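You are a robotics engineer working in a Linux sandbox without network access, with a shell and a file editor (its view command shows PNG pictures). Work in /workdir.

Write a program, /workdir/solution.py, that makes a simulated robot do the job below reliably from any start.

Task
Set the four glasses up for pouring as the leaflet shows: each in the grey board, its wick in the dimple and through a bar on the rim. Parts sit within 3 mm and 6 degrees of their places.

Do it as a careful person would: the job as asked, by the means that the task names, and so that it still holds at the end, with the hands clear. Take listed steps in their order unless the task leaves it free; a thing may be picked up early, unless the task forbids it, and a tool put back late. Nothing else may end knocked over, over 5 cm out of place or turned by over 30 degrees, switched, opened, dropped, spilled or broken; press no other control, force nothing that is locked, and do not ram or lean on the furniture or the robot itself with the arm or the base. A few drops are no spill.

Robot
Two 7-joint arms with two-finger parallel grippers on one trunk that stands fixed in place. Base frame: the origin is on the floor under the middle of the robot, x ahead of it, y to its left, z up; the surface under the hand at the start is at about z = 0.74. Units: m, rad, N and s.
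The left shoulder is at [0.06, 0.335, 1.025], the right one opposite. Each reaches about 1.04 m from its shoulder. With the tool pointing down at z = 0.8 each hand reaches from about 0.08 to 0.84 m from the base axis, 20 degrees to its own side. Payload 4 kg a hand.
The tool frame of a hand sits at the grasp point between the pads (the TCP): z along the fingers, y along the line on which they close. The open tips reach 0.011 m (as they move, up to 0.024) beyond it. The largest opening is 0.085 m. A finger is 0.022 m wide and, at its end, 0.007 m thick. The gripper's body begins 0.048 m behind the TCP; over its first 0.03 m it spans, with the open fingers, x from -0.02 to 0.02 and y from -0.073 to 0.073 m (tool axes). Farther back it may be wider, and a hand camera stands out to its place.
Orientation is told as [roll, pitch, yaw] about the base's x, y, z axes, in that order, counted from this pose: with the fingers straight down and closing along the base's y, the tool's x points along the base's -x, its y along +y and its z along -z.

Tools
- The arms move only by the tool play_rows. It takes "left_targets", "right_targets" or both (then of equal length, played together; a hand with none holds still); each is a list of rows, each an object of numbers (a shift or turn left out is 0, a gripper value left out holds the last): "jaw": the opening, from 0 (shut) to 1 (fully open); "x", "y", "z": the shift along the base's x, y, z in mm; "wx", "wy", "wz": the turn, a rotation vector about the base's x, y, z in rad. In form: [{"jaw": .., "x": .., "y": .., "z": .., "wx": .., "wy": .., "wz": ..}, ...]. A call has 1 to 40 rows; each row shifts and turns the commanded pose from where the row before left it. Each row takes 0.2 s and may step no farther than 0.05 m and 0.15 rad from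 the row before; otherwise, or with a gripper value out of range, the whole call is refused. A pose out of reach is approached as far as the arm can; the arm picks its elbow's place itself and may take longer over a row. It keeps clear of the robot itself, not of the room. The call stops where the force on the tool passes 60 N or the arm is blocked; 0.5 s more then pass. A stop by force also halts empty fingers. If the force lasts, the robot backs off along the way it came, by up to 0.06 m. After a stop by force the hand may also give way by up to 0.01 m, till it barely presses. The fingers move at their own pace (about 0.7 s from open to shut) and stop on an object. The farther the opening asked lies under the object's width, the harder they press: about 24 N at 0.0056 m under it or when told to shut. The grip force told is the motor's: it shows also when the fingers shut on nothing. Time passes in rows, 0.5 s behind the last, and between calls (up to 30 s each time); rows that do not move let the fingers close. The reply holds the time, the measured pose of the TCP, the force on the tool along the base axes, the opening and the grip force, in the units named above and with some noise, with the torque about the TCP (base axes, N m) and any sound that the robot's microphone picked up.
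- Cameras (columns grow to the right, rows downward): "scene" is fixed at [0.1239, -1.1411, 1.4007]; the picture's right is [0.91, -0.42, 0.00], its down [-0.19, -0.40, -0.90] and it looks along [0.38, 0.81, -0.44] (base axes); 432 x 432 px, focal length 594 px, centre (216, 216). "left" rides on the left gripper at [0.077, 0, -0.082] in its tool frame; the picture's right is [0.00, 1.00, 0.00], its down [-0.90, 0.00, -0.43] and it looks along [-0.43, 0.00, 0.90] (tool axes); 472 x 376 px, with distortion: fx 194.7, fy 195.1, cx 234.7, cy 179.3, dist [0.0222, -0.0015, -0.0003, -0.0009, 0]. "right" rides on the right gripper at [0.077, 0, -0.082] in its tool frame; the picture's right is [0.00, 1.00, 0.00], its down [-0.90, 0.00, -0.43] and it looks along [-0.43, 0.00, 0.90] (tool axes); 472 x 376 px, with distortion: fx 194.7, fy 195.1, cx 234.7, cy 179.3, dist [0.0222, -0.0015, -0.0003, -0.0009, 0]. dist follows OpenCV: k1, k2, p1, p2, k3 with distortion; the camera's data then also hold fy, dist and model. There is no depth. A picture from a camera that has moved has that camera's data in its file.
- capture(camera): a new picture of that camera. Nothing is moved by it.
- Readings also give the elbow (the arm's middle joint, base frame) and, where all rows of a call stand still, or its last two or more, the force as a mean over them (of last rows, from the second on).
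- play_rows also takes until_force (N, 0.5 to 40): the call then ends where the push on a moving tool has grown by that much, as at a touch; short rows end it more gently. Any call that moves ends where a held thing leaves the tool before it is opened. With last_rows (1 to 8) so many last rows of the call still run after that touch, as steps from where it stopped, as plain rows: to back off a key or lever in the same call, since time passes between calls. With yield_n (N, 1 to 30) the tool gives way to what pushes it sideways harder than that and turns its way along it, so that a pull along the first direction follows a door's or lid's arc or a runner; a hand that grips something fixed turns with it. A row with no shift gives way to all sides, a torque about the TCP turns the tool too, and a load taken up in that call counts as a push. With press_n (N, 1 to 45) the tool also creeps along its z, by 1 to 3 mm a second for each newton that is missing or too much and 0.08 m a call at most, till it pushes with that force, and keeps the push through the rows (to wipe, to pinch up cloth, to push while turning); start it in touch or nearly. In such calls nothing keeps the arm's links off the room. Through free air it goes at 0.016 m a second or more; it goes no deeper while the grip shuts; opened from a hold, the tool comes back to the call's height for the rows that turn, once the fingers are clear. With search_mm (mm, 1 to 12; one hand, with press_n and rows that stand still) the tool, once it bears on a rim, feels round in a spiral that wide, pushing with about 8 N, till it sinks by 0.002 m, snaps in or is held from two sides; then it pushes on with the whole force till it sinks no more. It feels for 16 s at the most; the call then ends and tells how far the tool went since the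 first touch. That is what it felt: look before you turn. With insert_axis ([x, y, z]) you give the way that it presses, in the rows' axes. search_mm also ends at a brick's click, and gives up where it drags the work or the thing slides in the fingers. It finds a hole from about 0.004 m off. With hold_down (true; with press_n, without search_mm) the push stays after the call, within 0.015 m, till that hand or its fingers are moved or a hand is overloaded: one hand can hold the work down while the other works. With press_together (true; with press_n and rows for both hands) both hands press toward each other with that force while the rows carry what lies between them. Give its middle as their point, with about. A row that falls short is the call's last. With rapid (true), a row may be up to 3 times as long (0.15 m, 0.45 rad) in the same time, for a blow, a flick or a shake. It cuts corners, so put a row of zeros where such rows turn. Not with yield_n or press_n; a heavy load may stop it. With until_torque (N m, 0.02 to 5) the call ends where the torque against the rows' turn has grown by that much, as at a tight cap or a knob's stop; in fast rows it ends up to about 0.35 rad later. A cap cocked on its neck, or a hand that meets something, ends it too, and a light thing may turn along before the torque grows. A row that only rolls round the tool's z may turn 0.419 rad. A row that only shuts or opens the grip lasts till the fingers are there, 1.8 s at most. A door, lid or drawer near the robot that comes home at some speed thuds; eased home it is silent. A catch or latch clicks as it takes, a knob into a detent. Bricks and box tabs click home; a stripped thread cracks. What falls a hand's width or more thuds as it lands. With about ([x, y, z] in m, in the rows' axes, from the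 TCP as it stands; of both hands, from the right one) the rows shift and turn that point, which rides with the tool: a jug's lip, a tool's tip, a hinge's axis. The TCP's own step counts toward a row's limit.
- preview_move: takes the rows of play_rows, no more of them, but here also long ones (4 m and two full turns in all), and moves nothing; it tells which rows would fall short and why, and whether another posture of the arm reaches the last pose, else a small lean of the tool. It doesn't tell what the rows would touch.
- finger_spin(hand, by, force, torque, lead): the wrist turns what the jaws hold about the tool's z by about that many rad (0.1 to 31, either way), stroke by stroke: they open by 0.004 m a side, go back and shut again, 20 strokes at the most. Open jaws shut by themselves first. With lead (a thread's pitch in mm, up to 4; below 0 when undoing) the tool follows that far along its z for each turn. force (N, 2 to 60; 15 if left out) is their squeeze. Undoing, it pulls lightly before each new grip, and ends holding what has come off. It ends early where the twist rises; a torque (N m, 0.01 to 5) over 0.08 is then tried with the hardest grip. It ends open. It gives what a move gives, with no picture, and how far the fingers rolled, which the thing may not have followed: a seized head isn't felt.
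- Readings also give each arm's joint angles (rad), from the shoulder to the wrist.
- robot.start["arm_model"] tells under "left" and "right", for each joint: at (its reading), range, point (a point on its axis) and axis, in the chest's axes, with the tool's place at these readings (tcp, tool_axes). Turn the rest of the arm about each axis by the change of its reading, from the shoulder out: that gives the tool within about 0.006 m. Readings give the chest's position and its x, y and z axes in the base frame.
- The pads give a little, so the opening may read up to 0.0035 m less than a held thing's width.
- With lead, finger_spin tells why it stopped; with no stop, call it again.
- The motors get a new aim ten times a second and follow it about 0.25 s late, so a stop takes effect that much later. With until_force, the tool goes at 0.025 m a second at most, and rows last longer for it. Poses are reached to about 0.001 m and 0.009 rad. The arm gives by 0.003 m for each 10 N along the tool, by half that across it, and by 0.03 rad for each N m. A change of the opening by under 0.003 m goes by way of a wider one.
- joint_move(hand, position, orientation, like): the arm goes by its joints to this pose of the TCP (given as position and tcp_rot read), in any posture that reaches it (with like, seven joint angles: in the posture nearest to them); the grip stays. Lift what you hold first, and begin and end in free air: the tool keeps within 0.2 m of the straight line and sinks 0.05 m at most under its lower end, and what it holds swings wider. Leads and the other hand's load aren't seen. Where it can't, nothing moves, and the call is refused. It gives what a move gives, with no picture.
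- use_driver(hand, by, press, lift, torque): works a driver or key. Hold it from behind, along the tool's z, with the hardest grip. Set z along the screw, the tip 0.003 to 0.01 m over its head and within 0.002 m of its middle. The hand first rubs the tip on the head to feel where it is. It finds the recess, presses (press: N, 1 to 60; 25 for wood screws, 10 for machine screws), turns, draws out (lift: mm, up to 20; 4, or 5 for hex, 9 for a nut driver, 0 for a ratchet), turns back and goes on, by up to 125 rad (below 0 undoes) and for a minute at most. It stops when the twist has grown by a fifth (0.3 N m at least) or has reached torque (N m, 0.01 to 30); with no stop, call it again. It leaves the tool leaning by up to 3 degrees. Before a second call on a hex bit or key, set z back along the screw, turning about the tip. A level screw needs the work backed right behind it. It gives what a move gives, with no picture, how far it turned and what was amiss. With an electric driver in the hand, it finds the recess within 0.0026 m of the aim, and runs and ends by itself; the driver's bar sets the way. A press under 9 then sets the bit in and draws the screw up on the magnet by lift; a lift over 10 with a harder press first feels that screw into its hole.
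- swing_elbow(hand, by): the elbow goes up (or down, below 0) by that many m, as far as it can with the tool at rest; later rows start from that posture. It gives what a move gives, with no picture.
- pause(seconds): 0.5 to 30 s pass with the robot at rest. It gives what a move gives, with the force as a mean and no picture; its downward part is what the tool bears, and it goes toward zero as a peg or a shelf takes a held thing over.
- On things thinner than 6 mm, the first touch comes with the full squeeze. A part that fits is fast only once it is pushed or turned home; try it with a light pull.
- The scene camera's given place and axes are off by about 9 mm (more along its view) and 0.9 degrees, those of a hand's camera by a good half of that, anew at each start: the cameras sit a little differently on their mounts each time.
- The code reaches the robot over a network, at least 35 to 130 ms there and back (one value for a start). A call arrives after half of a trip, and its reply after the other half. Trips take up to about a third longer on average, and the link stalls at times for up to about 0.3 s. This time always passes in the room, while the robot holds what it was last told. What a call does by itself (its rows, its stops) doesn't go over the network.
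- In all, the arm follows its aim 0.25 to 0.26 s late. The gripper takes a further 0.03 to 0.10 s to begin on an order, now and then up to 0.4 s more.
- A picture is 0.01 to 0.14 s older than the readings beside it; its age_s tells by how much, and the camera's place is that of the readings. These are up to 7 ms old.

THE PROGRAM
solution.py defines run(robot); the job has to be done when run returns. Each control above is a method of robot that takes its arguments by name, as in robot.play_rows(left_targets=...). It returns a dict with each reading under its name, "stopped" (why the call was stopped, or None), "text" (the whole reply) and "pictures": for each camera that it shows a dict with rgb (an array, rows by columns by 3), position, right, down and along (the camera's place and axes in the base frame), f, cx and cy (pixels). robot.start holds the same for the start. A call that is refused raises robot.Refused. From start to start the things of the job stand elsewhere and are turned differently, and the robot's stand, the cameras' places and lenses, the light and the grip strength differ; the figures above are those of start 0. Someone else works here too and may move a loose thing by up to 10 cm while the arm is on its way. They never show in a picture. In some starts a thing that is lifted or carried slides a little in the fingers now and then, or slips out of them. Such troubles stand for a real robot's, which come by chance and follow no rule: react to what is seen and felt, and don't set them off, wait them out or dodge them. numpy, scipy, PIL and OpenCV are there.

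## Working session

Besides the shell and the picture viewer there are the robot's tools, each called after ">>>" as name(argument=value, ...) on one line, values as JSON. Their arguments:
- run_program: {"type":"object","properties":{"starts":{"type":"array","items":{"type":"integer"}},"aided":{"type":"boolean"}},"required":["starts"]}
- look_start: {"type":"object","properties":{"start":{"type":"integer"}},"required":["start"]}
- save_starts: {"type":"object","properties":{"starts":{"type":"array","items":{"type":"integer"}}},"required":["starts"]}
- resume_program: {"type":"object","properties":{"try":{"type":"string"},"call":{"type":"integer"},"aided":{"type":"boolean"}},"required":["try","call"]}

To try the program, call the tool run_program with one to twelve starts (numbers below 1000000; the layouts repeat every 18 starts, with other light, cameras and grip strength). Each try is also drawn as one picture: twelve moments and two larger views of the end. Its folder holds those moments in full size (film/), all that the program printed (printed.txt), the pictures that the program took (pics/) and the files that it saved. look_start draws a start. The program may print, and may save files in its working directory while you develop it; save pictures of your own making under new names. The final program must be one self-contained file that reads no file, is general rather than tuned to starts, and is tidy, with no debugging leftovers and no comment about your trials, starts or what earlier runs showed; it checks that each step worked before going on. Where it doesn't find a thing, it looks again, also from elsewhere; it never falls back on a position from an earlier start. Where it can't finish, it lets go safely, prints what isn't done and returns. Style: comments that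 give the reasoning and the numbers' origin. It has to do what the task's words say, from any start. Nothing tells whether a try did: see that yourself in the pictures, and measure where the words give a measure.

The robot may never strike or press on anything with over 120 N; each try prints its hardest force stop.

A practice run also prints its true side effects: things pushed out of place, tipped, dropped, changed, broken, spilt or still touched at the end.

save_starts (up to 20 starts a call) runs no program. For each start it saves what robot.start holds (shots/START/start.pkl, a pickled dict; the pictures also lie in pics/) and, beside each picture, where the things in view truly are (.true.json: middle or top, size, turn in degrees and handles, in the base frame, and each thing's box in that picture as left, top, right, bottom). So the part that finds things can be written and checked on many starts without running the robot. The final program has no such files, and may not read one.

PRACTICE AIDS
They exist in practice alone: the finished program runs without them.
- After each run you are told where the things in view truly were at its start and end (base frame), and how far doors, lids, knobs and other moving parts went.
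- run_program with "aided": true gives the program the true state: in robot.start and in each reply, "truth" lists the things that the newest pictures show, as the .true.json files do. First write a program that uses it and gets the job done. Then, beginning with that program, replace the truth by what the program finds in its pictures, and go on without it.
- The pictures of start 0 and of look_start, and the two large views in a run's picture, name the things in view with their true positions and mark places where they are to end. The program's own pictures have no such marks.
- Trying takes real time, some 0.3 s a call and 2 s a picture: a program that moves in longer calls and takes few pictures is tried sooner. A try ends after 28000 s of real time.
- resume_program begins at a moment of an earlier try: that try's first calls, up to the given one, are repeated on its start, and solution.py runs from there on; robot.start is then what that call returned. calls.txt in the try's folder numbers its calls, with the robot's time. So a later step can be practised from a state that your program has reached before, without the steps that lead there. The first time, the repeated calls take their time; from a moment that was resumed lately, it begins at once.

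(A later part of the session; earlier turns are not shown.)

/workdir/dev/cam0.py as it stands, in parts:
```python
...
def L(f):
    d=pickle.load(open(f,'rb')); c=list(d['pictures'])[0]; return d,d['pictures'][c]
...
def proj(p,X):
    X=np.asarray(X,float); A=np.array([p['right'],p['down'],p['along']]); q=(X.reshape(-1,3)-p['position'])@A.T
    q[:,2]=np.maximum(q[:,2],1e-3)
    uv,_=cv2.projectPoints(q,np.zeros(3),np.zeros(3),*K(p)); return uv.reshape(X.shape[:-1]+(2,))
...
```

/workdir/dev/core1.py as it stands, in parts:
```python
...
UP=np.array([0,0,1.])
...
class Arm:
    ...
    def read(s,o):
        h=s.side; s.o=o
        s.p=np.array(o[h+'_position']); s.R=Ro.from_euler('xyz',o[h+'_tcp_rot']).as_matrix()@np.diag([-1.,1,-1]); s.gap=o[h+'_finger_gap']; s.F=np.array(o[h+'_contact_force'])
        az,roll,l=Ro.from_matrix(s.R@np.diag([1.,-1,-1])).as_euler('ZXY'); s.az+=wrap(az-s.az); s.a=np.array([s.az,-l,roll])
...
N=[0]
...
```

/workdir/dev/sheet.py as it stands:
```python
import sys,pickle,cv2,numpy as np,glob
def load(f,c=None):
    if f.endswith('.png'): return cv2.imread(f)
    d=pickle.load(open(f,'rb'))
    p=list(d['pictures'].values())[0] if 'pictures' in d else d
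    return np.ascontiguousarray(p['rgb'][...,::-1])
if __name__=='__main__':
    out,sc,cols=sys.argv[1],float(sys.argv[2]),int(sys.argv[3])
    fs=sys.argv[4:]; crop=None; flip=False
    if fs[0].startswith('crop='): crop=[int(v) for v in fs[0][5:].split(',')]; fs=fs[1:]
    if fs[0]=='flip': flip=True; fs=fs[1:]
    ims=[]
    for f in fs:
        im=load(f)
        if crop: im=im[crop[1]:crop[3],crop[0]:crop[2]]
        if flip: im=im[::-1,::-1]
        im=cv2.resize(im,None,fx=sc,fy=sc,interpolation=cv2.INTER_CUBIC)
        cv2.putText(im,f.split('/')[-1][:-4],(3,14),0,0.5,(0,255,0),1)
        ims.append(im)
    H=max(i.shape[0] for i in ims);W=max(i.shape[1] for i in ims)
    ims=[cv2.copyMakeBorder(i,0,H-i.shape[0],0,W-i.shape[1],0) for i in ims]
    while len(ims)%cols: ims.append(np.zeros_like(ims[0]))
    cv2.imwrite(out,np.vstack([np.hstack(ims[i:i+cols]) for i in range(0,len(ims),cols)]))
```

View /workdir/v/a.png

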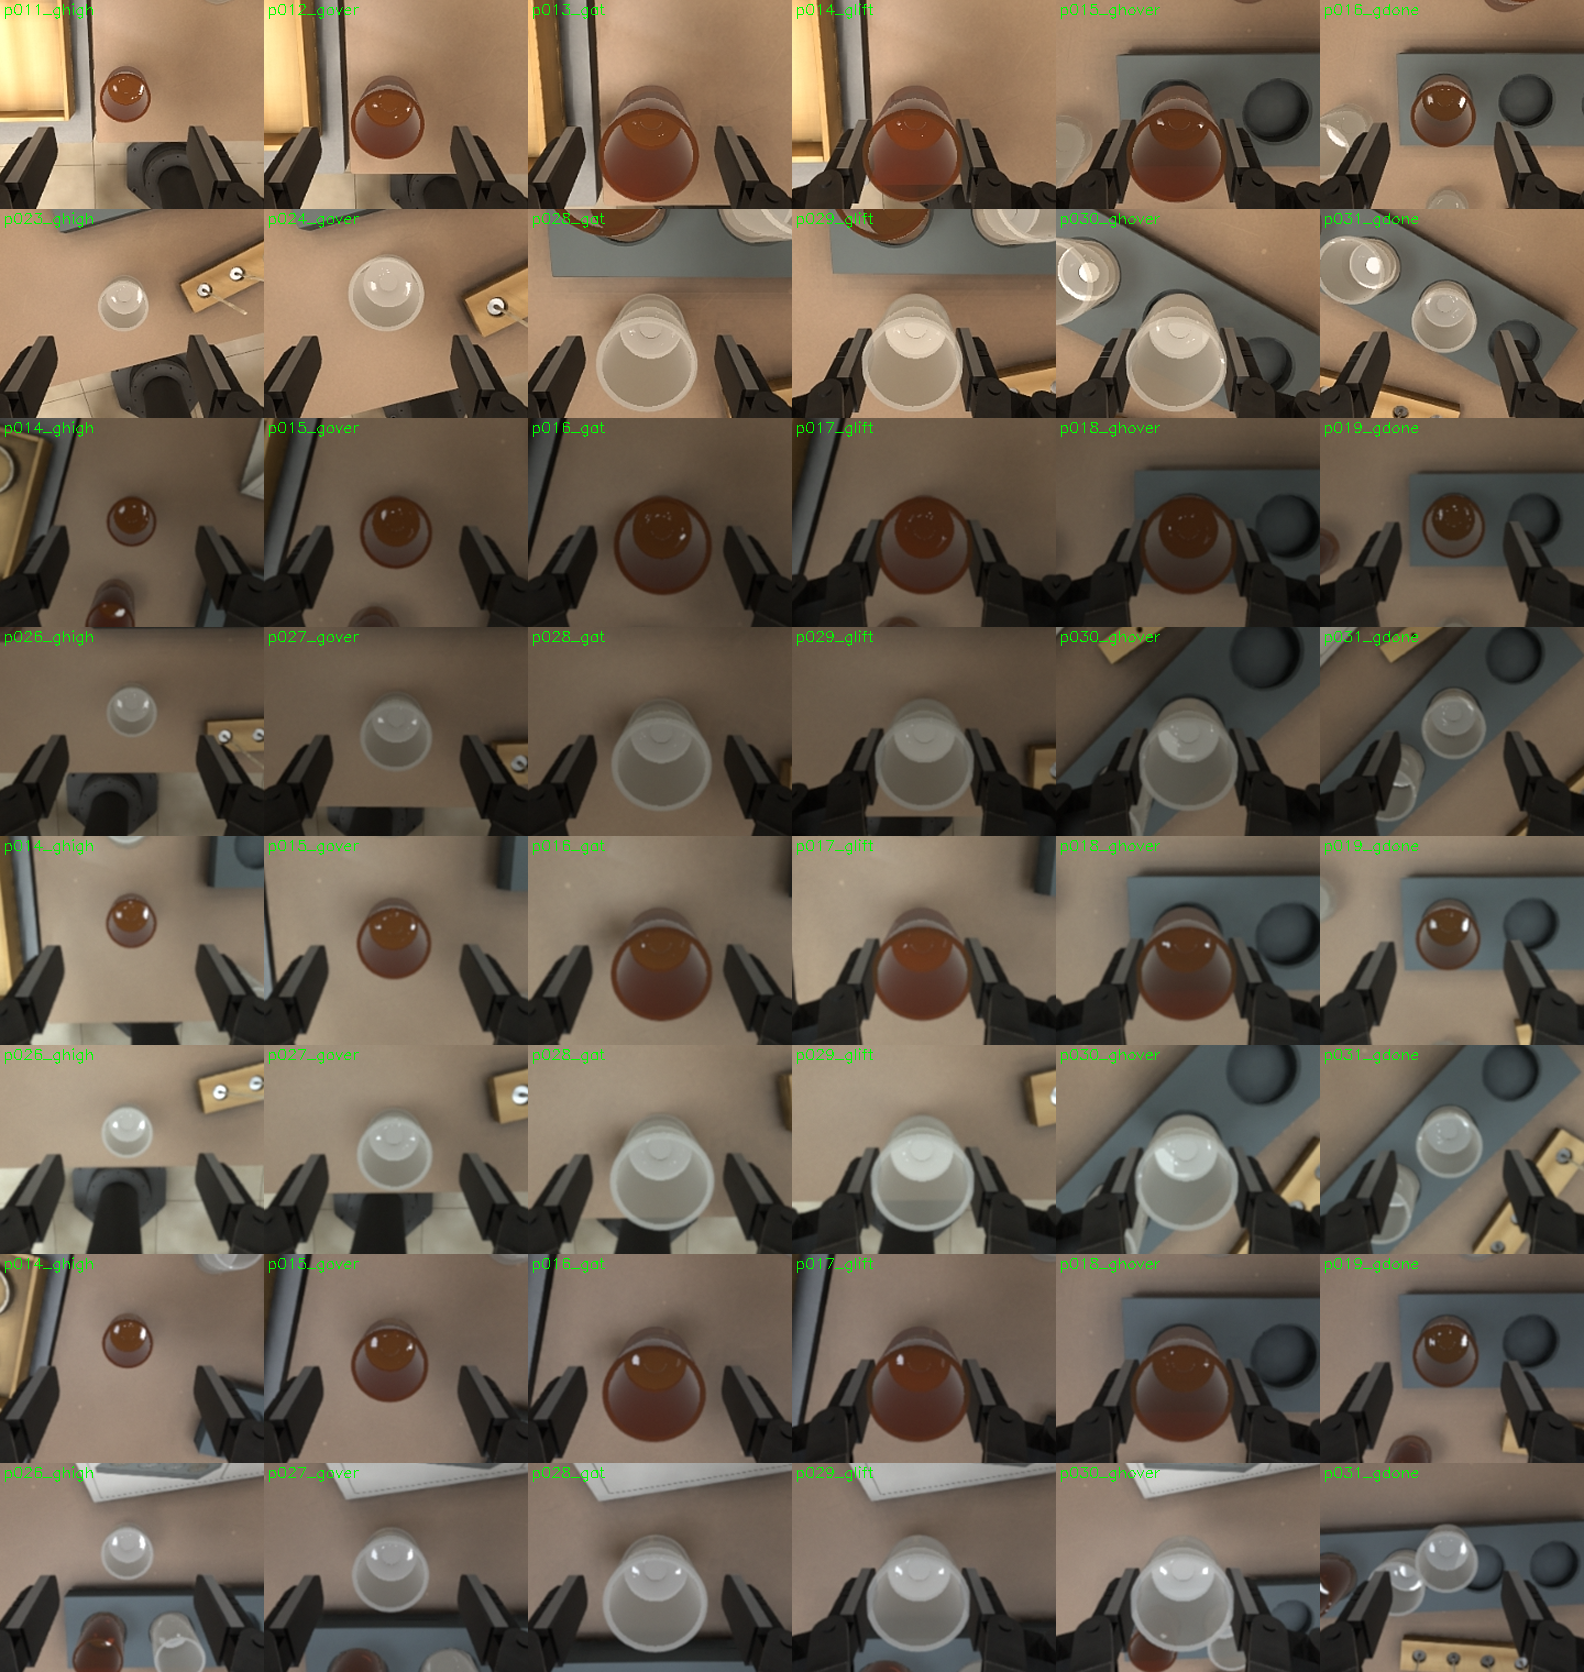

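```bash
cd /workdir; fs=""; for s in 0 11 13 15; do for n in 1 3; do for t in whigh wat wlift whigh2 whover wdone; do fs="$fs $(ls runs/007_start$s/*_$t.pkl | sed -n ${n}p)"; done; done; done; python3 dev/sheet.py v/a.png 2.0 6 crop=170,175,300,270 $fs
```

```text
(no output)
```

View /workdir/v/a.png

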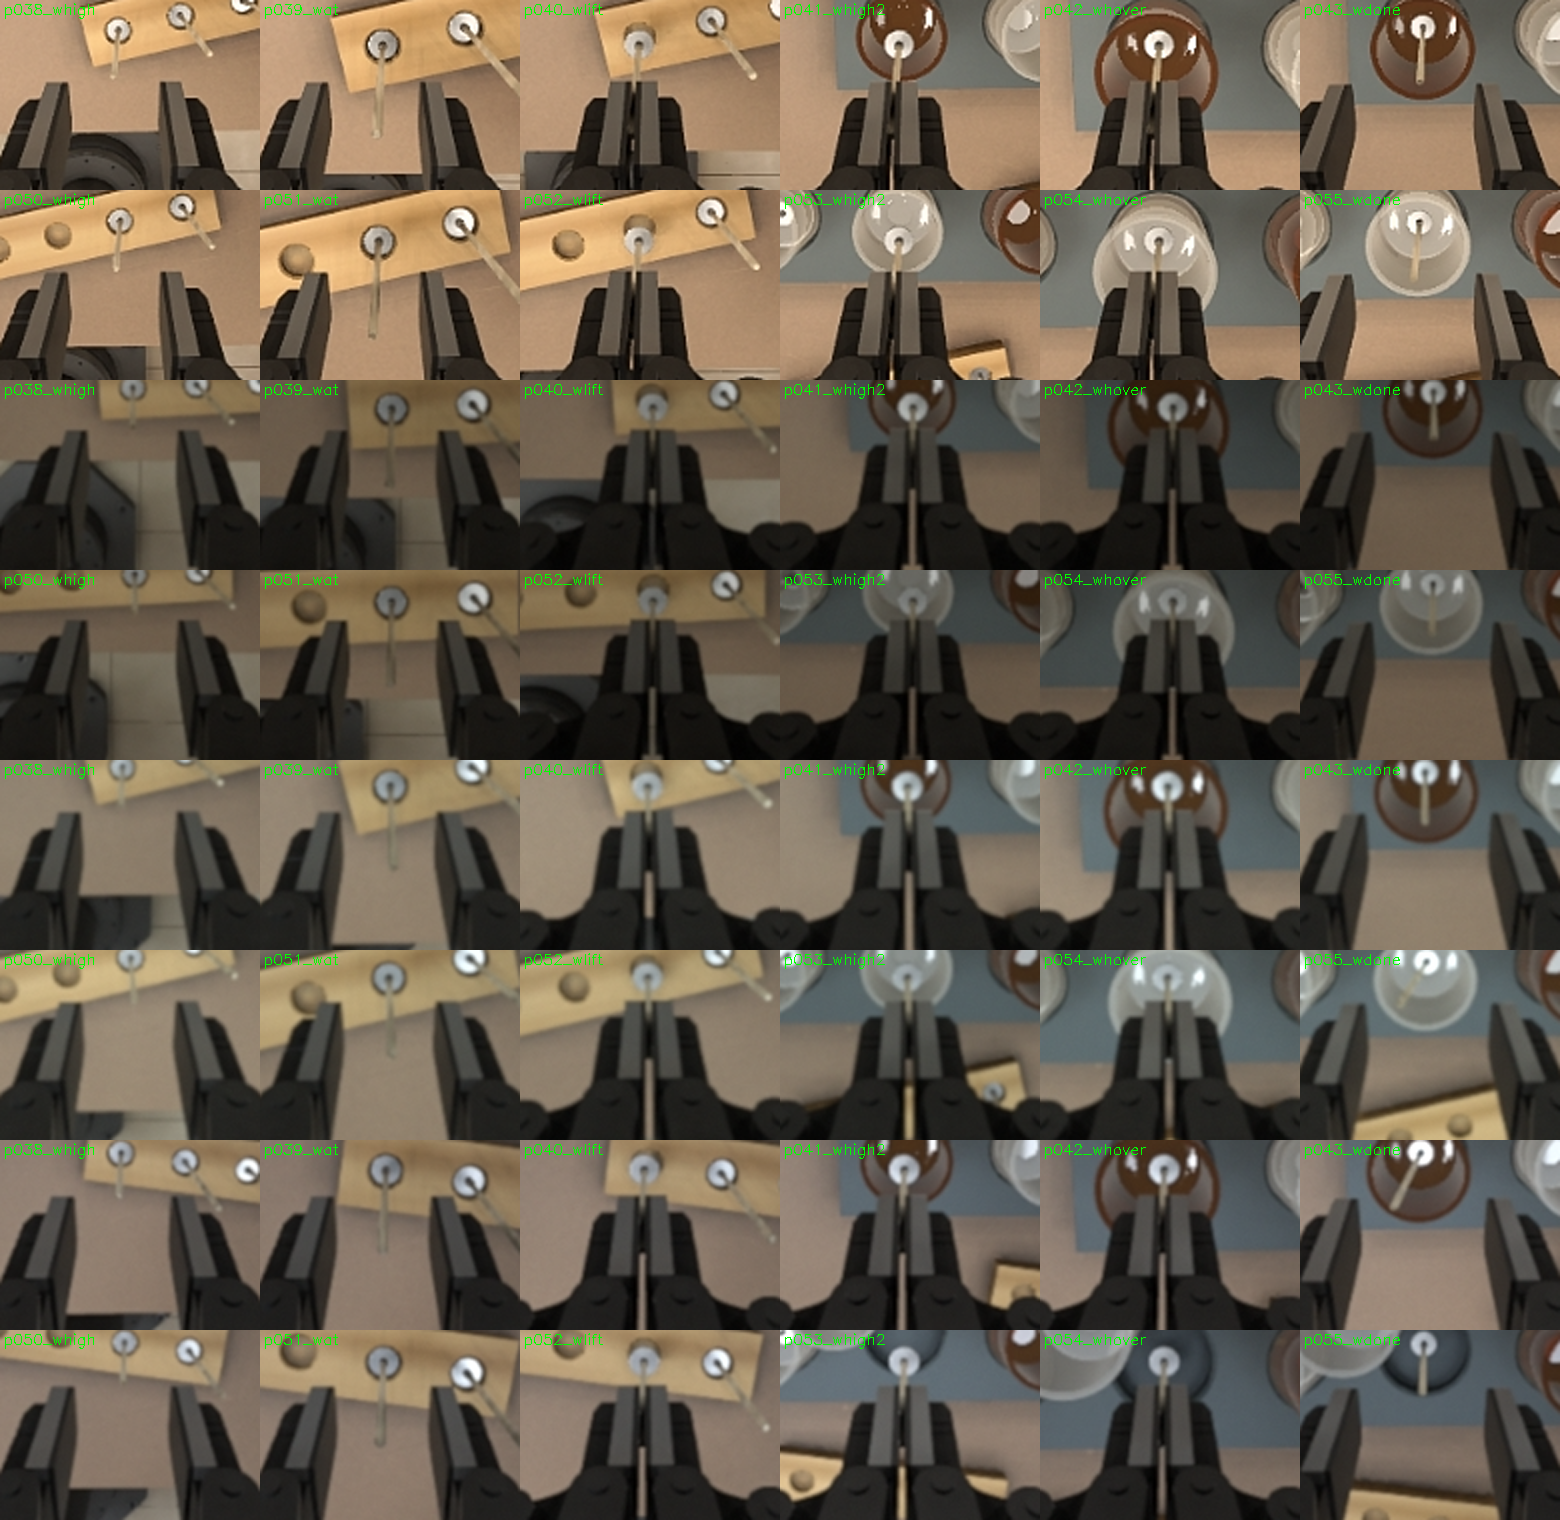

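```bash
cd /workdir; cat > dev/stat1.py <<'E'
import sys,glob; sys.path.insert(0,'dev')
from cam0 import *
import matplotlib; matplotlib.use('Agg'); import matplotlib.pyplot as plt
E
python3 -c "import matplotlib" 2>&1; cat > dev/stat1.py <<'E'
import sys,glob; sys.path.insert(0,'dev')
from cam0 import *
np.set_printoptions(precision=2,suppress=True,linewidth=200)
def samp(p,X):
    uv=proj(p,X).reshape(-1,2); ok=(uv[:,0]>2)&(uv[:,0]<469)&(uv[:,1]>2)&(uv[:,1]<205); uv=uv[ok].round().astype(int)
    return np.log(p['rgb'][uv[:,1],uv[:,0]]+1.)
def f(c): return np.stack([c[...,1],c[...,0]-c[...,1],c[...,2]-c[...,1]],-1)
rng=np.random.default_rng(0)
for run in sorted(glob.glob('runs/007_*'))+['runs/006_start1','runs/004_start4']:
    S={}
    for fn in sorted(glob.glob(run+'/p0*_survey.pkl')+glob.glob(run+'/p0*_cal.pkl')):
        d,p=L(fn)
        X=np.c_[rng.uniform(.45,.8,400),rng.uniform(-.42,.12,400),np.full(400,.74)]
        for t in d['truth']:
            c=np.array(t['centre']); y=np.radians(t['yaw']); A=np.array([[np.cos(y),np.sin(y),0],[-np.sin(y),np.cos(y),0]])
            X=X[(abs((X-c)@A.T)>np.array(t['size'][:2])/2+.035).any(1)]
            top=c*[1,1,0]+[0,0,t['foot_top_z'][1]]; n=t['name']
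            if n=='pouring board': P=top+np.c_[rng.uniform(-.15,.15,50),rng.choice([-.036,.036],50)]@A
            elif n=='wick bar': P=top+np.c_[rng.choice([-1,1],20)*rng.uniform(.01,.025,20),np.zeros(20)]@A
            elif 'glass' in n: P=top+np.c_[rng.uniform(-.015,.015,(40,2)),np.zeros(40)]
            else: continue
            S.setdefault(n,[]).append(samp(p,P))
        S.setdefault('table',[]).append(samp(p,X))
    S={k:f(np.vstack(v)) for k,v in S.items()}; T=np.median(S['table'],0); print(run,'table',np.exp(T[0]).round(),T[1:])
    for k in sorted(S): print('   %-14s'%k,*[np.percentile(S[k][:,i]-T[i],[10,50,90]) for i in range(3)])
E
python3 dev/stat1.py
```

```text
Traceback (most recent call last):
  File "<string>", line 1, in <module>
    import matplotlib
ModuleNotFoundError: No module named 'matplotlib'
runs/007_start0 table 141.0 [ 0.22 -0.26]
   amber glass    [-1.04 -0.85 -0.05] [0.   0.33 0.5 ] [-0.31 -0.1   0.05]
   frosted glass  [-0.03  0.14  0.31] [-0.12 -0.1  -0.01] [0.02 0.11 0.14]
   pouring board  [-0.5  -0.25 -0.12] [-0.25 -0.22  0.02] [-0.03  0.18  0.2 ]
   table          [-0.09  0.    0.16] [-0.09  0.    0.02] [-0.03  0.    0.06]
   wick bar       [-0.4  -0.18  0.29] [-0.01  0.02  0.06] [-0.16 -0.1  -0.01]
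runs/007_start11 table 94.0 [ 0.16 -0.21]
   amber glass    [-1.29 -0.89 -0.47] [0.15 0.41 0.58] [-0.67 -0.34 -0.02]
   frosted glass  [-0.14  0.04  0.25] [-0.13 -0.1  -0.08] [0.05 0.08 0.12]
   pouring board  [-0.38 -0.28 -0.23] [-0.27 -0.26 -0.24] [0.18 0.2  0.21]
   table          [-0.12  0.    0.24] [-0.1   0.    0.03] [-0.03  0.    0.07]
   wick bar       [0.14 0.29 0.35] [0.01 0.03 0.04] [-0.24 -0.21 -0.17]
runs/007_start13 table 126.0 [ 0.13 -0.19]
   amber glass    [-1.03 -0.74 -0.1 ] [0.02 0.35 0.49] [-0.52 -0.24  0.08]
   frosted glass  [-0.12  0.1   0.35] [-0.15 -0.12 -0.1 ] [0.07 0.1  0.15]
   pouring board  [-0.31 -0.2  -0.11] [-0.29 -0.27 -0.26] [0.2  0.21 0.22]
   table          [-0.14  0.    0.09] [-0.02  0.    0.01] [-0.01  0.    0.03]
   wick bar       [0.17 0.31 0.45] [-0.02  0.    0.01] [-0.2  -0.17 -0.12]
runs/007_start15 table 110.0 [ 0.15 -0.15]
   amber glass    [-1.01 -0.87 -0.34] [0.13 0.37 0.51] [-0.26 -0.15  0.01]
   frosted glass  [0.04 0.17 0.32] [-0.15 -0.14 -0.12] [0.1  0.12 0.14]
   pouring board  [-0.29 -0.19 -0.1 ] [-0.29 -0.28 -0.26] [0.2  0.21 0.22]
   table          [-0.09  0.    0.12] [-0.03  0.    0.01] [-0.02  0.    0.04]
   wick bar       [0.16 0.31 0.37] [-0.01  0.01  0.03] [-0.22 -0.19 -0.15]
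runs/007_start16 table 118.0 [ 0.15 -0.14]
   amber glass    [-1.19 -0.99 -0.61] [0.14 0.39 0.53] [-0.43 -0.22  0.02]
   frosted glass  [-0.05  0.14  0.32] [-0.15 -0.13 -0.09] [0.07 0.11 0.14]
   pouring board  [-0.35 -0.25 -0.15] [-0.28 -0.27 -0.25] [0.19 0.2  0.21]
   table          [-0.12  0.    0.07] [-0.02  0.    0.02] [-0.02  0.    0.02]
   wick bar       [0.19 0.3  0.37] [0.   0.01 0.02] [-0.22 -0.19 -0.17]
runs/007_start6 table 134.0 [ 0.2  -0.21]
   amber glass    [-1.18 -1.07 -0.61] [0.22 0.41 0.55] [-0.57 -0.32 -0.03]
   frosted glass  [-0.17  0.04  0.26] [-0.13 -0.11 -0.08] [0.06 0.09 0.14]
   pouring board  [-0.41 -0.32 -0.25] [-0.25 -0.24 -0.22] [0.18 0.2  0.21]
   table          [-0.15  0.    0.21] [-0.1   0.    0.02] [-0.02  0.    0.07]
   wick bar       [0.01 0.24 0.29] [0.01 0.03 0.04] [-0.22 -0.18 -0.14]
runs/006_start1 table 120.0 [ 0.28 -0.27]
   amber glass    [-1.15 -0.98 -0.1 ] [0.01 0.5  0.55] [-0.49 -0.27  0.02]
   frosted glass  [-0.06  0.    0.15] [-0.12 -0.1  -0.09] [0.07 0.08 0.13]
   pouring board  [-0.3  -0.2  -0.12] [-0.28 -0.26 -0.25] [0.2  0.21 0.22]
   table          [-0.11  0.    0.1 ] [-0.01  0.    0.01] [-0.02  0.    0.02]
   wick bar       [0.25 0.37 0.44] [-0.02 -0.01  0.  ] [-0.17 -0.15 -0.13]Traceback (most recent call last):
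  File "/workdir/dev/stat1.py", line 24, in <module>
    S={k:f(np.vstack(v)) for k,v in S.items()}; T=np.median(S['table'],0); print(run,'table',np.exp(T[0]).round(),T[1:])
                                                            ~^^^^^^^^^
KeyError: 'table'
```

```bash
cd /workdir; cat > dev/vis1.py <<'E'
import numpy as np, cv2
from scipy import ndimage, optimize
from scipy.spatial.transform import Rotation
DEG=np.pi/180; UP=np.array([0,0,1.]); TABLE=.74
def heading(a): return np.array([np.cos(a),np.sin(a),0.])
def tip(gap): return np.interp(gap,[0,.02,.04,.05,.06,.07,.085],[.024,.0236,.0218,.0203,.0183,.0158,.011])
class View:
    def __init__(s,pic,gap,mount=np.zeros(6),table=None):
        s.rgb=pic['rgb'].astype(np.float32); s.gap=gap
        s.given=np.array(pic['position']),Rotation.from_matrix(np.array([pic['right'],pic['down'],pic['along']]).T).as_matrix()
        s.K=np.array([[pic['f'],0,pic['cx']],[0,pic.get('fy',pic['f']),pic['cy']],[0,0,1]]); s.dist=np.array(pic.get('dist',np.zeros(5)),float)
        s.remount(mount)
    def remount(s,m):
        s.eye=s.given[0]+s.given[1]@m[:3]; s.axes=s.given[1]@Rotation.from_rotvec(m[3:]).as_matrix()
    def pixels(s,P):
        q=(P-s.eye)@s.axes; d=np.maximum(q[...,2],1e-3); x,y=np.clip(q[...,0]/d,-2,2),np.clip(q[...,1]/d,-2,2); r2=x*x+y*y; k1,k2,p1,p2,k3=s.dist
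        g=1+r2*(k1+r2*(k2+r2*k3))
        return np.stack([s.K[0,0]*(x*g+2*p1*x*y+p2*(r2+2*x*x))+s.K[0,2],s.K[1,1]*(y*g+p1*(r2+2*y*y)+2*p2*x*y)+s.K[1,2]],-1)
    def sample(s,im,P):
        uv=s.pixels(P); return ndimage.map_coordinates(im,[uv[...,1],uv[...,0]],order=1,cval=np.nan)
E
cat > dev/tcal.py <<'E'
import sys,glob; sys.path.insert(0,'dev')
from vis1 import *; from cam0 import L,rot
np.set_printoptions(precision=2,suppress=True,linewidth=200)
def outline():
    u=np.linspace(-.155,.155,40); v=np.linspace(-.038,.038,16); P=[];N=[]
    for s in (-1,1):
        P+=[np.c_[u,np.full(40,s*.046),0*u],np.c_[np.full(16,s*.165),v,0*v]]; N+=[np.tile([0,s,0.],(40,1)),np.tile([s,0,0.],(16,1))]
    return np.vstack(P),np.vstack(N)
P0,N0=outline()
def cal(V,c,yaw,free):
    x=np.zeros(13); x[6:9]=c[0],c[1],yaw
    for reach in (.014,.005,.003,.003):
        obs=[]
        for v in V:
            v.remount(x[:6]); R=Rotation.from_rotvec(UP*x[8]).as_matrix(); P=P0@R.T+[x[6],x[7],.765]; N=N0@R.T
            s=np.linspace(-reach-.002,reach+.002,41); pr=v.sample(v.f,P[:,None]+s[None,:,None]*N[:,None])
            g=ndimage.gaussian_filter1d(pr,.0006/(s[1]-s[0]),order=1,axis=1,mode='nearest'); ok=np.isfinite(g).all(1)&(((v.eye-P)*N).sum(1)<0); g=np.nan_to_num(g)
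            i=g.argmax(1).clip(1,39); k=np.arange(len(i)); a,b,cc=g[k,i-1],g[k,i],g[k,i+1]; off=s[i]+(s[1]-s[0])*((a-cc)/(2*(a-2*b+cc)-1e-9)).clip(-1,1)
            E=P+off[:,None]*N; inn=v.sample(v.ch,E-N*.004); out=v.sample(v.ch,E+N*.004); lum=v.sample(v.l,E-N*.004)
            ok&=(inn<-.33)&(out>-.15)&(out<.12)&(lum>-.7)
            obs.append((k[ok],(E[ok]-v.eye)@v.axes))
        def res(x,split=False):
            r=[]; R=Rotation.from_rotvec(UP*x[8]).as_matrix()
            for v,(k,q) in zip(V,obs):
                v.remount(x[:6]); d=q@v.axes.T; t=(.765+x[9]-v.eye[2])/d[:,2]; E=(v.eye+t[:,None]*d-[x[6],x[7],0])@R
                r.append((((E-P0[k])*N0[k]).sum(1)-abs(N0[k])@[x[11],x[12],0])/np.linalg.norm(q,axis=1)*195-x[10])
            return r if split else np.concatenate(r+[x[9:]/free])
        x=optimize.least_squares(res,x,loss='soft_l1',f_scale=.2,x_scale=1e-3).x
    r=res(x,True)
    return x,r
for run in sorted(glob.glob('runs/007_*'))+['runs/006_start1']:
  for src in ('cam','tcp'):
    V=[]; ps=[L(fn) for fn in sorted(glob.glob(run+'/p0*_survey.pkl')+glob.glob(run+'/p0*_cal.pkl'))]
    B=[t for t in ps[1][0]['truth'] if t['name']=='pouring board'][0]
    Ms=[]
    for d,p in ps:
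        v=View(p,.085); R=rot(d['right_tcp_rot']); Ms.append(np.r_[R.T@(v.given[0]-d['right_position']),Rotation.from_matrix(R.T@v.given[1]).as_rotvec()]); V.append(v)
    M=np.mean(Ms,0)
    if src=='tcp':
        for v,(d,p) in zip(V,ps): R=rot(d['right_tcp_rot']); v.given=(d['right_position']+R@M[:3],R@Rotation.from_rotvec(M[3:]).as_matrix())
    X=np.stack(np.meshgrid(np.arange(.45,.7,.01),np.arange(-.45,.1,.01),[.74]),-1).reshape(-1,3)
    T=np.array([np.nanmedian([V[1].sample(V[1].rgb[...,i],X)]) for i in range(3)])
    for v in V:
        n=(v.rgb+1)/T; v.f=n[...,0]-.63*n[...,2]; v.ch=np.log(n[...,0]/n[...,2]); v.l=np.log(n[...,1])
    x,r=cal(V,B['centre'],-np.pi/2,np.array([1e-5,1,1e-5,1e-5]))
    print(run,src,len(V),'mount mm',x[:3]*1e3,'mrad',x[3:6]*1e3,'board err',(x[6:8]-B['centre'][:2])*1e3,round(x[8]/DEG+90,2),'px',x[10].round(2),'rms',np.sqrt(np.mean(np.concatenate(r)**2)).round(3),np.median(abs(np.concatenate(r))).round(3))
    if src=='cam':
        x,r=cal(V,B['centre'],-np.pi/2,np.array([.1,1,.1,.1])); print('       free: mount',x[:3]*1e3,x[3:6]*1e3,'board err',(x[6:8]-B['centre'][:2])*1e3,'dz,px,dl,dw',x[9:]*[1e3,1,1e3,1e3],np.median(abs(np.concatenate(r))).round(3),' M',M[:3]*1e3,np.std(Ms,0)*1e3)
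E
time python3 dev/tcal.py
```

```text
runs/007_start0 cam 10 mount mm [ 5.28 -5.22 -3.76] mrad [15.16  3.33  5.07] board err [-0.34 -0.75] -0.02 px -0.09 rms 0.262 0.126
       free: mount [ 5.18 -5.2  -2.92] [15.25  3.22  5.44] board err [-0.41 -0.61] dz,px,dl,dw [-1.03 -0.06  0.    0.06] 0.091  M [ 76.69   0.58 -81.35] [0.23 0.48 0.13 1.09 0.85 0.76]
runs/007_start0 tcp 10 mount mm [ 4.42 -5.64 -3.97] mrad [14.87  3.55  4.52] board err [-0.05 -0.07] 0.0 px -0.05 rms 0.248 0.15
runs/007_start11 cam 13 mount mm [ 0.26  2.27 -6.01] mrad [-4.69 -7.71 -0.35] board err [-0.23 -0.02] -0.05 px -0.07 rms 0.277 0.166
       free: mount [ 0.1   2.01 -5.56] [-5.28 -7.24  0.09] board err [-0.15  0.03] dz,px,dl,dw [-0.93 -0.26  0.54  0.4 ] 0.144  M [ 76.73   0.26 -81.41] [0.28 0.41 0.24 1.13 1.53 0.97]
runs/007_start11 tcp 13 mount mm [ 0.41  2.01 -6.12] mrad [-5.4  -8.38 -1.16] board err [ 0.04 -0.04] 0.0 px -0.07 rms 0.288 0.17
runs/007_start13 cam 13 mount mm [-0.61  2.39 -1.27] mrad [-4.5  10.77  4.08] board err [-0.03  0.11] -0.02 px -0.11 rms 0.281 0.154
       free: mount [-0.72  2.42 -0.59] [-3.81 11.07  4.64] board err [0.07 0.09] dz,px,dl,dw [-0.92 -0.17  0.12  0.24] 0.133  M [ 76.98  -0.25 -81.22] [0.15 0.35 0.19 0.91 0.96 0.9 ]
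runs/007_start13 tcp 13 mount mm [-0.65  2.5  -1.41] mrad [-4.31 11.77  3.92] board err [ 0.04 -0.31] -0.0 px -0.1 rms 0.309 0.162
runs/007_start15 cam 13 mount mm [1.39 2.59 1.22] mrad [6.72 8.8  2.44] board err [0.1  0.26] -0.08 px -0.1 rms 0.321 0.179
       free: mount [1.42 2.52 1.95] [7.59 8.55 3.56] board err [0.26 0.36] dz,px,dl,dw [-1.77 -0.04  0.61  0.24] 0.155  M [ 77.09  -0.02 -81.3 ] [0.3  0.34 0.24 1.1  0.95 1.07]
runs/007_start15 tcp 13 mount mm [1.86 2.59 1.32] mrad [6.45 8.23 1.07] board err [ 0.01 -0.3 ] -0.01 px -0.12 rms 0.272 0.166
runs/007_start16 cam 13 mount mm [ 2.88 -1.74  8.08] mrad [-7.38  4.28 -9.59] board err [-0.19 -0.07] -0.02 px -0.08 rms 0.408 0.213
       free: mount [ 2.84 -1.97  8.7 ] [-7.51  4.3  -8.98] board err [-0.07  0.02] dz,px,dl,dw [-1.44 -0.07  0.55  0.25] 0.145  M [ 76.74  -0.08 -81.34] [0.26 0.37 0.19 1.22 0.84 0.77]
runs/007_start16 tcp 13 mount mm [ 2.89 -1.84  7.85] mrad [ -7.33   4.2  -11.18] board err [-0.04 -0.18] 0.08 px 0.02 rms 0.344 0.156
runs/007_start6 cam 11 mount mm [ 4.44  4.04 10.19] mrad [7.4  3.9  3.76] board err [ 0.36 -0.16] -0.01 px -0.08 rms 0.256 0.118
       free: mount [ 4.5  3.6 10.5] [5.82 3.95 4.04] board err [ 0.44 -0.23] dz,px,dl,dw [-1.35 -0.19  1.03  0.42] 0.099  M [ 77.02   0.24 -81.17] [0.28 0.33 0.09 1.12 1.   0.86]
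runs/007_start6 tcp 11 mount mm [ 4.2   4.04 10.15] mrad [6.4  3.89 4.12] board err [ 0.   -0.22] -0.02 px -0.04 rms 0.155 0.094
runs/006_start1 cam 16 mount mm [-1.2  -4.46 -6.76] mrad [-7.35 -4.37  3.97] board err [-0.35 -0.09] -0.0 px 0.0 rms 0.313 0.227
       free: mount [-1.1  -4.49 -6.16] [-6.86 -4.58  3.88] board err [-0.23 -0.04] dz,px,dl,dw [-1.26  0.22  0.06 -0.11] 0.195  M [ 76.77  -0.1  -81.27] [0.35 0.32 0.2  1.01 0.92 0.92]
runs/006_start1 tcp 16 mount mm [-1.53 -4.76 -6.57] mrad [-7.64 -3.36  5.34] board err [-0.08 -0.28] -0.09 px -0.03 rms 0.271 0.164
real	0m9.839s
user	0m18.523s
sys	0m0.219s
```

```bash
cd /workdir; python3 - <<'E'
import re
s=open('dev/tcal.py').read()
s=s[:s.index("    x,r=cal(V,B['centre'],-np.pi/2,np.array([1e-5,1")]+'''    x,r=cal(V,B['centre'],-np.pi/2,np.array([.1,1,1e-5,1e-5]))
    print(run[5:],src,'mount',x[:3]*1e3,x[3:6]*1e3,'board err',(x[6:8]-B['centre'][:2])*1e3,'dz,px',x[9:11]*[1e3,1],np.median(abs(np.concatenate(r))).round(3),np.array([np.median(abs(a)) if len(a) else 0 for a in r]))
'''
open('dev/tcal2.py','w').write(s)
E
python3 dev/tcal2.py; python3 - <<'E'
import sys,glob; sys.path.insert(0,'dev')
from vis1 import *; from cam0 import L,rot
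np.set_printoptions(precision=2,suppress=True,linewidth=200)
for fn in sorted(glob.glob('runs/006_start1/p0*.pkl'))[16:26]+sorted(glob.glob('runs/006_start1/p0*.pkl'))[48:66]:
    d,p=L(fn); v=View(p,.085); R=rot(d['right_tcp_rot']); print(fn[-16:-4],R.T@(v.given[0]-d['right_position'])*1e3,(Rotation.from_matrix(R.T@v.given[1])*Rotation.from_euler('zy',[np.pi/2,-25.5*DEG]).inv()).as_rotvec()*1e3,d['right_position'],d['right_tcp_rot'],p['age_s'])
E
```

```text
007_start0 cam mount [ 5.19 -5.2  -2.95] [15.26  3.21  5.43] board err [-0.4  -0.62] dz,px [-1.06 -0.01] 0.095 [0.15 0.1  0.1  0.08 0.1  0.08 0.07 0.12 0.09 0.11]
007_start0 tcp mount [ 4.29 -5.62 -3.42] [14.9   3.77  4.87] board err [-0.09 -0.  ] dz,px [-0.82  0.02] 0.116 [0.07 0.08 0.2  0.17 0.09 0.15 0.08 0.13 0.08 0.15]
007_start11 cam mount [ 0.13  2.2  -5.4 ] [-4.56 -7.45  0.1 ] board err [-0.18  0.01] dz,px [-0.86 -0.  ] 0.156 [0.18 0.1  0.43 0.15 0.24 0.11 0.15 0.1  0.15 0.15 0.23 0.16 0.16]
007_start11 tcp mount [ 0.32  1.73 -5.17] [-5.5  -8.21 -0.56] board err [ 0.13 -0.06] dz,px [-1.23  0.01] 0.147 [0.14 0.15 0.15 0.13 0.16 0.17 0.15 0.1  0.16 0.16 0.21 0.13 0.13]
007_start13 cam mount [-0.7   2.41 -0.68] [-3.85 10.99  4.59] board err [0.06 0.11] dz,px [-1.02  0.04] 0.131 [0.11 0.18 0.13 0.1  0.14 0.1  0.15 0.12 0.12 0.14 0.17 0.1  0.17]
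007_start13 tcp mount [-0.7   2.45 -0.64] [-3.7  11.76  4.63] board err [ 0.13 -0.29] dz,px [-1.11  0.02] 0.154 [0.36 0.17 0.21 0.07 0.29 0.16 0.15 0.13 0.11 0.13 0.13 0.13 0.19]
007_start15 cam mount [1.28 2.53 2.21] [7.56 9.05 3.42] board err [0.22 0.3 ] dz,px [-1.5   0.07] 0.16 [0.12 0.2  0.11 0.26 0.48 0.14 0.16 0.24 0.16 0.11 0.19 0.17 0.12]
007_start15 tcp mount [1.83 2.67 1.79] [7.27 8.2  1.74] board err [ 0.08 -0.3 ] dz,px [-0.84 -0.01] 0.162 [0.34 0.18 0.07 0.17 0.09 0.21 0.12 0.13 0.15 0.13 0.21 0.18 0.17]
007_start16 cam mount [ 2.74 -1.83  8.89] [-6.95  4.68 -8.94] board err [-0.1 -0.1] dz,px [-1.22  0.06] 0.154 [0.17 0.12 0.12 0.31 0.71 0.27 0.11 0.12 0.1  0.19 0.14 0.12 0.12]
007_start16 tcp mount [ 2.83 -1.93  8.44] [ -7.14   4.32 -10.87] board err [ 0.03 -0.17] dz,px [-0.79  0.08] 0.137 [0.13 0.1  0.14 0.33 0.39 0.17 0.17 0.09 0.09 0.12 0.15 0.09 0.15]
007_start6 cam mount [ 4.27  4.   10.95] [7.35 4.35 4.12] board err [ 0.32 -0.21] dz,px [-0.97 -0.  ] 0.119 [0.17 0.1  0.07 0.15 0.15 0.1  0.22 0.18 0.08 0.16 0.09]
007_start6 tcp mount [ 4.2   4.04 10.12] [6.39 3.87 4.1 ] board err [ 0.   -0.21] dz,px [ 0.04 -0.04] 0.093 [0.06 0.08 0.13 0.11 0.1  0.08 0.09 0.11 0.12 0.14 0.08]
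006_start1 cam mount [-1.07 -4.57 -6.13] [-7.19 -4.68  3.84] board err [-0.23 -0.05] dz,px [-1.02  0.11] 0.198 [0.27 0.23 0.05 0.52 0.19 0.19 0.23 0.22 0.44 0.24 0.25 0.1  0.23 0.12 0.12 0.16]
006_start1 tcp mount [-1.49 -4.83 -6.03] [-7.41 -3.46  5.31] board err [-0.01 -0.25] dz,px [-0.82  0.05] 0.151 [0.32 0.14 0.19 0.1  0.13 0.31 0.13 0.33 0.27 0.08 0.07 0.13 0.11 0.1  0.11 0.1 ]
1/p017_ghigh [ 76.94  -0.65 -81.5 ] [-0.12  0.7  -1.73] [0.6208, 0.0059, 0.9199] [0.004, 0.263, 2.876] 0.136
1/p018_gover [ 76.69  -0.13 -81.2 ] [-0.06 -0.19  0.84] [0.6226, 0.0048, 0.8381] [0.005, 0.264, 2.881] 0.137
rt1/p019_gat [ 76.8   -0.14 -81.39] [-1.46 -0.51  1.84] [0.6219, 0.0045, 0.7939] [-0.002, 0.26, 2.882] 0.126
1/p020_ggrip [ 76.77  -0.24 -81.4 ] [-1.36 -0.47  1.75] [0.622, 0.0046, 0.7941] [-0.002, 0.26, 2.882] 0.11
1/p021_glift [ 76.91  -0.49 -81.26] [-0.34 -0.48 -0.06] [0.622, 0.0044, 0.8236] [-0.002, 0.26, 2.88] 0.132
/p022_ghover [ 77.4    0.1  -81.32] [-0.94 -1.64  1.25] [0.6278, -0.1002, 0.8267] [-0.004, 0.264, 3.142] 0.118
1/p023_gdown [ 76.59  -0.07 -81.35] [-0.6   0.48  0.75] [0.627, -0.0989, 0.8061] [0.003, 0.258, -3.14] 0.134
1/p024_gdone [ 76.67  -0.58 -81.64] [-0.47  1.2  -0.85] [0.6264, -0.0997, 0.8656] [0.003, 0.258, -3.142] 0.122
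1/p025_ghigh [ 76.27  -0.62 -81.33] [ 1.52 -1.39 -0.74] [0.4854, 0.0915, 0.9196] [0.005, 0.262, 3.141] 0.112
1/p026_gover [ 76.57  -0.25 -81.7 ] [-0.43  0.56 -1.17] [0.4844, 0.0906, 0.839] [-0.005, 0.263, 3.139] 0.112
1/p049_wover [ 76.36  -1.03 -81.62] [ 1.37 -0.52 -0.21] [0.4996, -0.1785, 0.8894] [0.007, 0.26, -3.136] 0.132
1/p050_wside [ 76.69  -0.57 -81.73] [-0.51  0.36  0.83] [0.4997, -0.146, 0.8813] [-0.002, 0.262, -3.138] 0.114
rt1/p051_wat [ 76.69  -0.26 -81.36] [ 0.37  0.15 -0.62] [0.4985, -0.1809, 0.8466] [-0.002, 0.263, 3.136] 0.128
1/p052_wgrip [ 76.83  -0.08 -81.49] [-0.12  0.74 -0.29] [0.4986, -0.1807, 0.8467] [0.005, 0.258, 3.138] 0.124
1/p053_wlift [ 76.44  -0.29 -81.19] [-1.06  0.7  -0.2 ] [0.4996, -0.1812, 0.8661] [0.005, 0.258, 3.138] 0.129
1/p054_whigh [ 76.75  -0.23 -81.19] [-1.22 -1.12  0.76] [0.6241, -0.0994, 0.9206] [-0.004, 0.262, -3.136] 0.139
/p055_whover [ 76.82  -0.3  -81.48] [-0.76 -1.77  0.33] [0.623, -0.0997, 0.8632] [-0.005, 0.264, 3.138] 0.135
1/p056_wdown [ 76.99  -0.32 -81.33] [-0.93 -0.47  1.17] [0.6237, -0.0997, 0.8562] [-0.004, 0.262, 3.138] 0.117
1/p057_wdone [ 76.8   -0.72 -81.38] [-0.63 -0.99 -0.62] [0.6235, -0.0993, 0.896] [-0.004, 0.262, 3.136] 0.115
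1/p058_wover [ 77.24  -0.44 -81.1 ] [-1.11 -0.72  0.69] [0.5044, -0.2237, 0.8906] [0.003, 0.265, 3.14] 0.123
1/p059_wside [ 76.56  -0.65 -81.25] [ 0.71 -0.2   0.98] [0.5055, -0.1876, 0.8803] [0.002, 0.26, -3.138] 0.119
rt1/p060_wat [ 76.78  -0.19 -81.29] [-0.3  -0.71  1.43] [0.5044, -0.2233, 0.8457] [0.0, 0.26, 3.138] 0.109
1/p061_wgrip [ 76.88  -0.3  -81.27] [ 0.12 -0.3  -0.54] [0.5044, -0.2233, 0.8457] [0.0, 0.26, 3.136] 0.115
1/p062_wlift [ 76.75  -0.2  -81.2 ] [ 0.61  0.19 -0.25] [0.5046, -0.2224, 0.8668] [0.0, 0.26, 3.136] 0.12
1/p063_whigh [ 76.87  -0.26 -81.26] [-1.27 -0.9   0.99] [0.6253, -0.181, 0.9204] [0.003, 0.264, -3.136] 0.13
/p064_whover [ 76.99  -0.32 -81.33] [-0.64 -1.4  -0.14] [0.6242, -0.1799, 0.8625] [-0.004, 0.262, 3.136] 0.136
1/p065_wdown [ 76.83  -0.22 -81.49] [-0.79  0.3  -0.05] [0.6256, -0.1797, 0.8496] [-0.004, 0.26, 3.136] 0.111
1/p066_wdone [ 76.83   0.08 -81.07] [-0.37 -0.11 -0.16] [0.6244, -0.1801, 0.89] [-0.004, 0.26, 3.136] 0.123
```

```bash
cd /workdir; python3 - <<'E'
import re,glob
for run in sorted(glob.glob('runs/007_*')):
    print(run); L=open(run+'/printed.txt').read().split('\n')
    for i,l in enumerate(L):
        if l.startswith('SEE whover'):
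            lift=[x for x in L[:i] if x.startswith('SEE wlift')][-1]; wat=[j for j in range(i) if L[j].startswith('SEE wat')][-1]
            z0=float(re.findall(r'[-\d.]+',L[wat-1].split('[')[1])[2]); z1=float(re.findall(r'[-\d.]+',L[i+1].split('[')[1])[2])
            done=[x for x in L[i:] if x.startswith('SEE wdone')][0]
            print('  dz %.1f'%((z1-z0)*1e3),'lift',lift.split('in tool')[1],'hover',l.split('in tool')[1],l.split('tilt')[1][:3],L[i+1].split('err=')[1][:48],'| done tilt',done.split('tilt')[1][:18])
E
grep -n -A3 "t=9[4-9]\|t=10[01]" runs/007_start15/printed.txt | cut -c1-260 | head -24
```

```text
runs/007_start0
  dz 2159.8 lift  [-3.6 -0.4 45.2] hover  [-4.8 -0.3 45.3]  0  [0.5 0.2 5.1] F=[0.3 0.2 0. ] gap=0.0027 18.8 [" | done tilt  0 [0.756, 0.851] 
  dz 9.5 lift  [-5.2 -0.2 45.8] hover  [-5.3  0.4 45.8]  0  [ 0.4 -0.8  7.6] F=[-0.2  0.3  0.3] gap=0.0029 1 | done tilt  0 [0.756, 0.851] 
  dz 8.1 lift  [-6.6  0.5 45.1] hover  [-7.4  0.3 44.9]  0  [-0.5  0.6  5.4] F=[0.3 1.  0.3] gap=0.0031 18.4 | done tilt  0 [0.756, 0.851] 
  dz 7.8 lift  [-5.7  0.5 44.7] hover  [-5.1 -0.1 44.9]  0  [-0.3 -0.2  4.7] F=[ 0.9 -1.3 -0.4] gap=0.0026 1 | done tilt  0 [0.756, 0.851] 
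runs/007_start11
  dz 8.0 lift  [-7.2 -0.1 47.3] hover  [-7.6 -0.1 47.4]  0  [-0.4  0.5  5.7] F=[ 0.1 -0.6 -0.3] gap=0.0024 2 | done tilt  0 [0.756, 0.851] 
  dz 9.9 lift  [-5.  -0.3 46.6] hover  [-6.2 -0.  46. ]  0  [ 0.5 -0.   7.6] F=[ 0.1 -0.7 -0.3] gap=0.0029 2 | done tilt  23 [0.755, 0.85] 
  dz 8.3 lift  [-8.   0.4 44.3] hover  [-8.6 -0.2 43.5]  1  [-0.4 -0.   4.4] F=[ 0.1 -0.4  0. ] gap=0.0027 2 | done tilt  0 [0.756, 0.851] 
  dz 8.0 lift  [-6.2  0.6 46.1] hover  [-5.5  0.4 47.1]  0  [0.5 0.4 5.4] F=[-0.2  0.   0.1] gap=0.0029 26.0 | done tilt  0 [0.756, 0.851] 
runs/007_start13
  dz 7.8 lift  [-6.1 -0.4 46. ] hover  [-7.  -0.2 46.4]  0  [0.2 0.9 4.5] F=[-0.1  0.1  1.5] gap=0.0029 28.2 | done tilt  0 [0.756, 0.851] 
  dz 8.0 lift  [-7.1  0.1 49.3] hover  [-7.3 -0.1 48.8]  0  [-0.  -0.7  5.5] F=[1.1 0.5 0.1] gap=0.0028 28.2 | done tilt  0 [0.756, 0.851] 
  dz 10.0 lift  [-7.8  0.4 47.4] hover  [-7.4  0.3 47.8]  0  [-0.8 -1.5  6.9] F=[0.  0.1 0.2] gap=0.0028 28.6 | done tilt  7 [0.756, 0.852] 
  dz 7.9 lift  [-6.3  0.1 44.9] hover  [-7.2  0.3 45.2]  0  [ 0.4 -0.3  4.9] F=[0.3 0.1 0.3] gap=0.0028 28.7 | done tilt  0 [0.756, 0.851] 
runs/007_start15
  dz -4841.7 lift  [-6.3 -0.  45.9] hover  [-5.9  0.4 46.2]  0  [ 0.1 -0.6  7.1] F=[-0.6  0.4  0.4] gap=0.0028 1 | done tilt  6 [0.756, 0.852] 
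  dz 8.1 lift  [-8.7 -0.1 44.4] hover  [-8.3 -0.  44.5]  1  [-0.5 -0.3  5.2] F=[-0.1 -0.7  0.8] gap=0.0031 1 | done tilt  0 [0.756, 0.851] 
  dz 4.2 lift  [-6.9  0.3 46.1] hover  [-6.5 -0.1 45.9]  0  [2.1 0.5 0.7] F=[-0.9 -0.4 -1. ] gap=0.003 16.3  | done tilt  0 [0.752, 0.847] 
  dz 7.8 lift  [-6.4 -0.1 45.9] hover  [-6.5  0.2 45.6]  0  [-0.5  0.9  5.5] F=[-0.4  0.2  0.6] gap=0.003 16 | done tilt  0 [0.756, 0.851] 
runs/007_start16
  dz 10.0 lift  [-6.6  0.1 46.3] hover  [-6.7  0.1 45.3]  0  [ 0.2 -0.2  6.9] F=[ 0.4 -0.6  0.1] gap=0.0028 2 | done tilt  22 [0.756, 0.85] 
  dz 8.0 lift  [-6.4 -0.2 47.6] hover  [-6.4 -0.5 48.6]  0  [0.4 0.3 4.8] F=[-0.1 -0.6  0.5] gap=0.0029 25.5 | done tilt  0 [0.756, 0.851] 
  dz 10.5 lift  [-6.6 -0.  44.4] hover  [-7.2  0.4 45. ]  0  [ 0.9 -1.1  7.5] F=[-0.5 -0.2  0.2] gap=0.0026 2 | done tilt  8 [0.756, 0.853] 
  dz 7.8 lift  [-7.6 -0.  45.9] hover  [-7.7  0.3 45.8]  0  [ 0.3 -0.4  5.5] F=[ 0.1 -0.3  1.2] gap=0.0029 2 | done tilt  0 [0.756, 0.851] 
runs/007_start6
  dz 4.5 lift  [-7.7  0.2 47.5] hover  [-8.3 -0.4 46.2]  1  [2.3 0.5 0.5] F=[0.6 0.9 0.8] gap=0.003 29.2 ["s | done tilt  0 [0.752, 0.847] 
  dz 9.6 lift  [-6.   0.4 45.4] hover  [-6.1  0.4 45.2]  0  [-1.2 -1.3  6.8] F=[-0.1  0.7 -0.3] gap=0.0032 2 | done tilt  6 [0.756, 0.852] 
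  dz 10.4 lift  [-6.1 -0.2 46.7] hover  [-5.4  0.7 46.1]  0  [-0.3  0.7  7.4] F=[0.7 0.2 0.4] gap=0.0027 29.1 | done tilt  7 [0.756, 0.852] 
  dz 9.1 lift  [-4.9  0.4 44.1] hover  [-5.9  0.2 43.7]  0  [-1.3  0.2  6.8] F=[ 0.1 -0.3 -0.6] gap=0.0027 2 | done tilt  0 [0.756, 0.851] 
64:  go right t=94.7 [ 0.6733 -0.0355  0.9035] a=[-2.7 15.1  0.1] err=[ 94.3 122.9  80.2] F=[ 0.5  0.5 -1.5] gap=0.0492 21.3 []
65:  go right t=101.1 [ 0.6031 -0.1249  0.8308] a=[-2.7 15.4  0.3] err=[24.1 33.5 27.5] F=[-0.3  0.2 -1.3] gap=0.0492 21.4 ["stopped in row 4 (right hand): the force on the tool changed by as much as was asked; the commanded pose now lies on the row's line, as
66-  grip 0.062 0.0626 0.1 [ 0.1 -0.1  0.1] [ 0.6027 -0.1237  0.8303]
67-  go right t=103.6 [ 0.6027 -0.126   0.8888] a=[-2.8 15.2 -0.1] err=[ 0.  -2.3 -1.5] F=[ 0.8  0.6 -0.2] gap=0.0626 0.1 []
68-MOVED frosted glass [ 0.678 -0.035  0.879] [ 0.606 -0.125  0.794] 0
```

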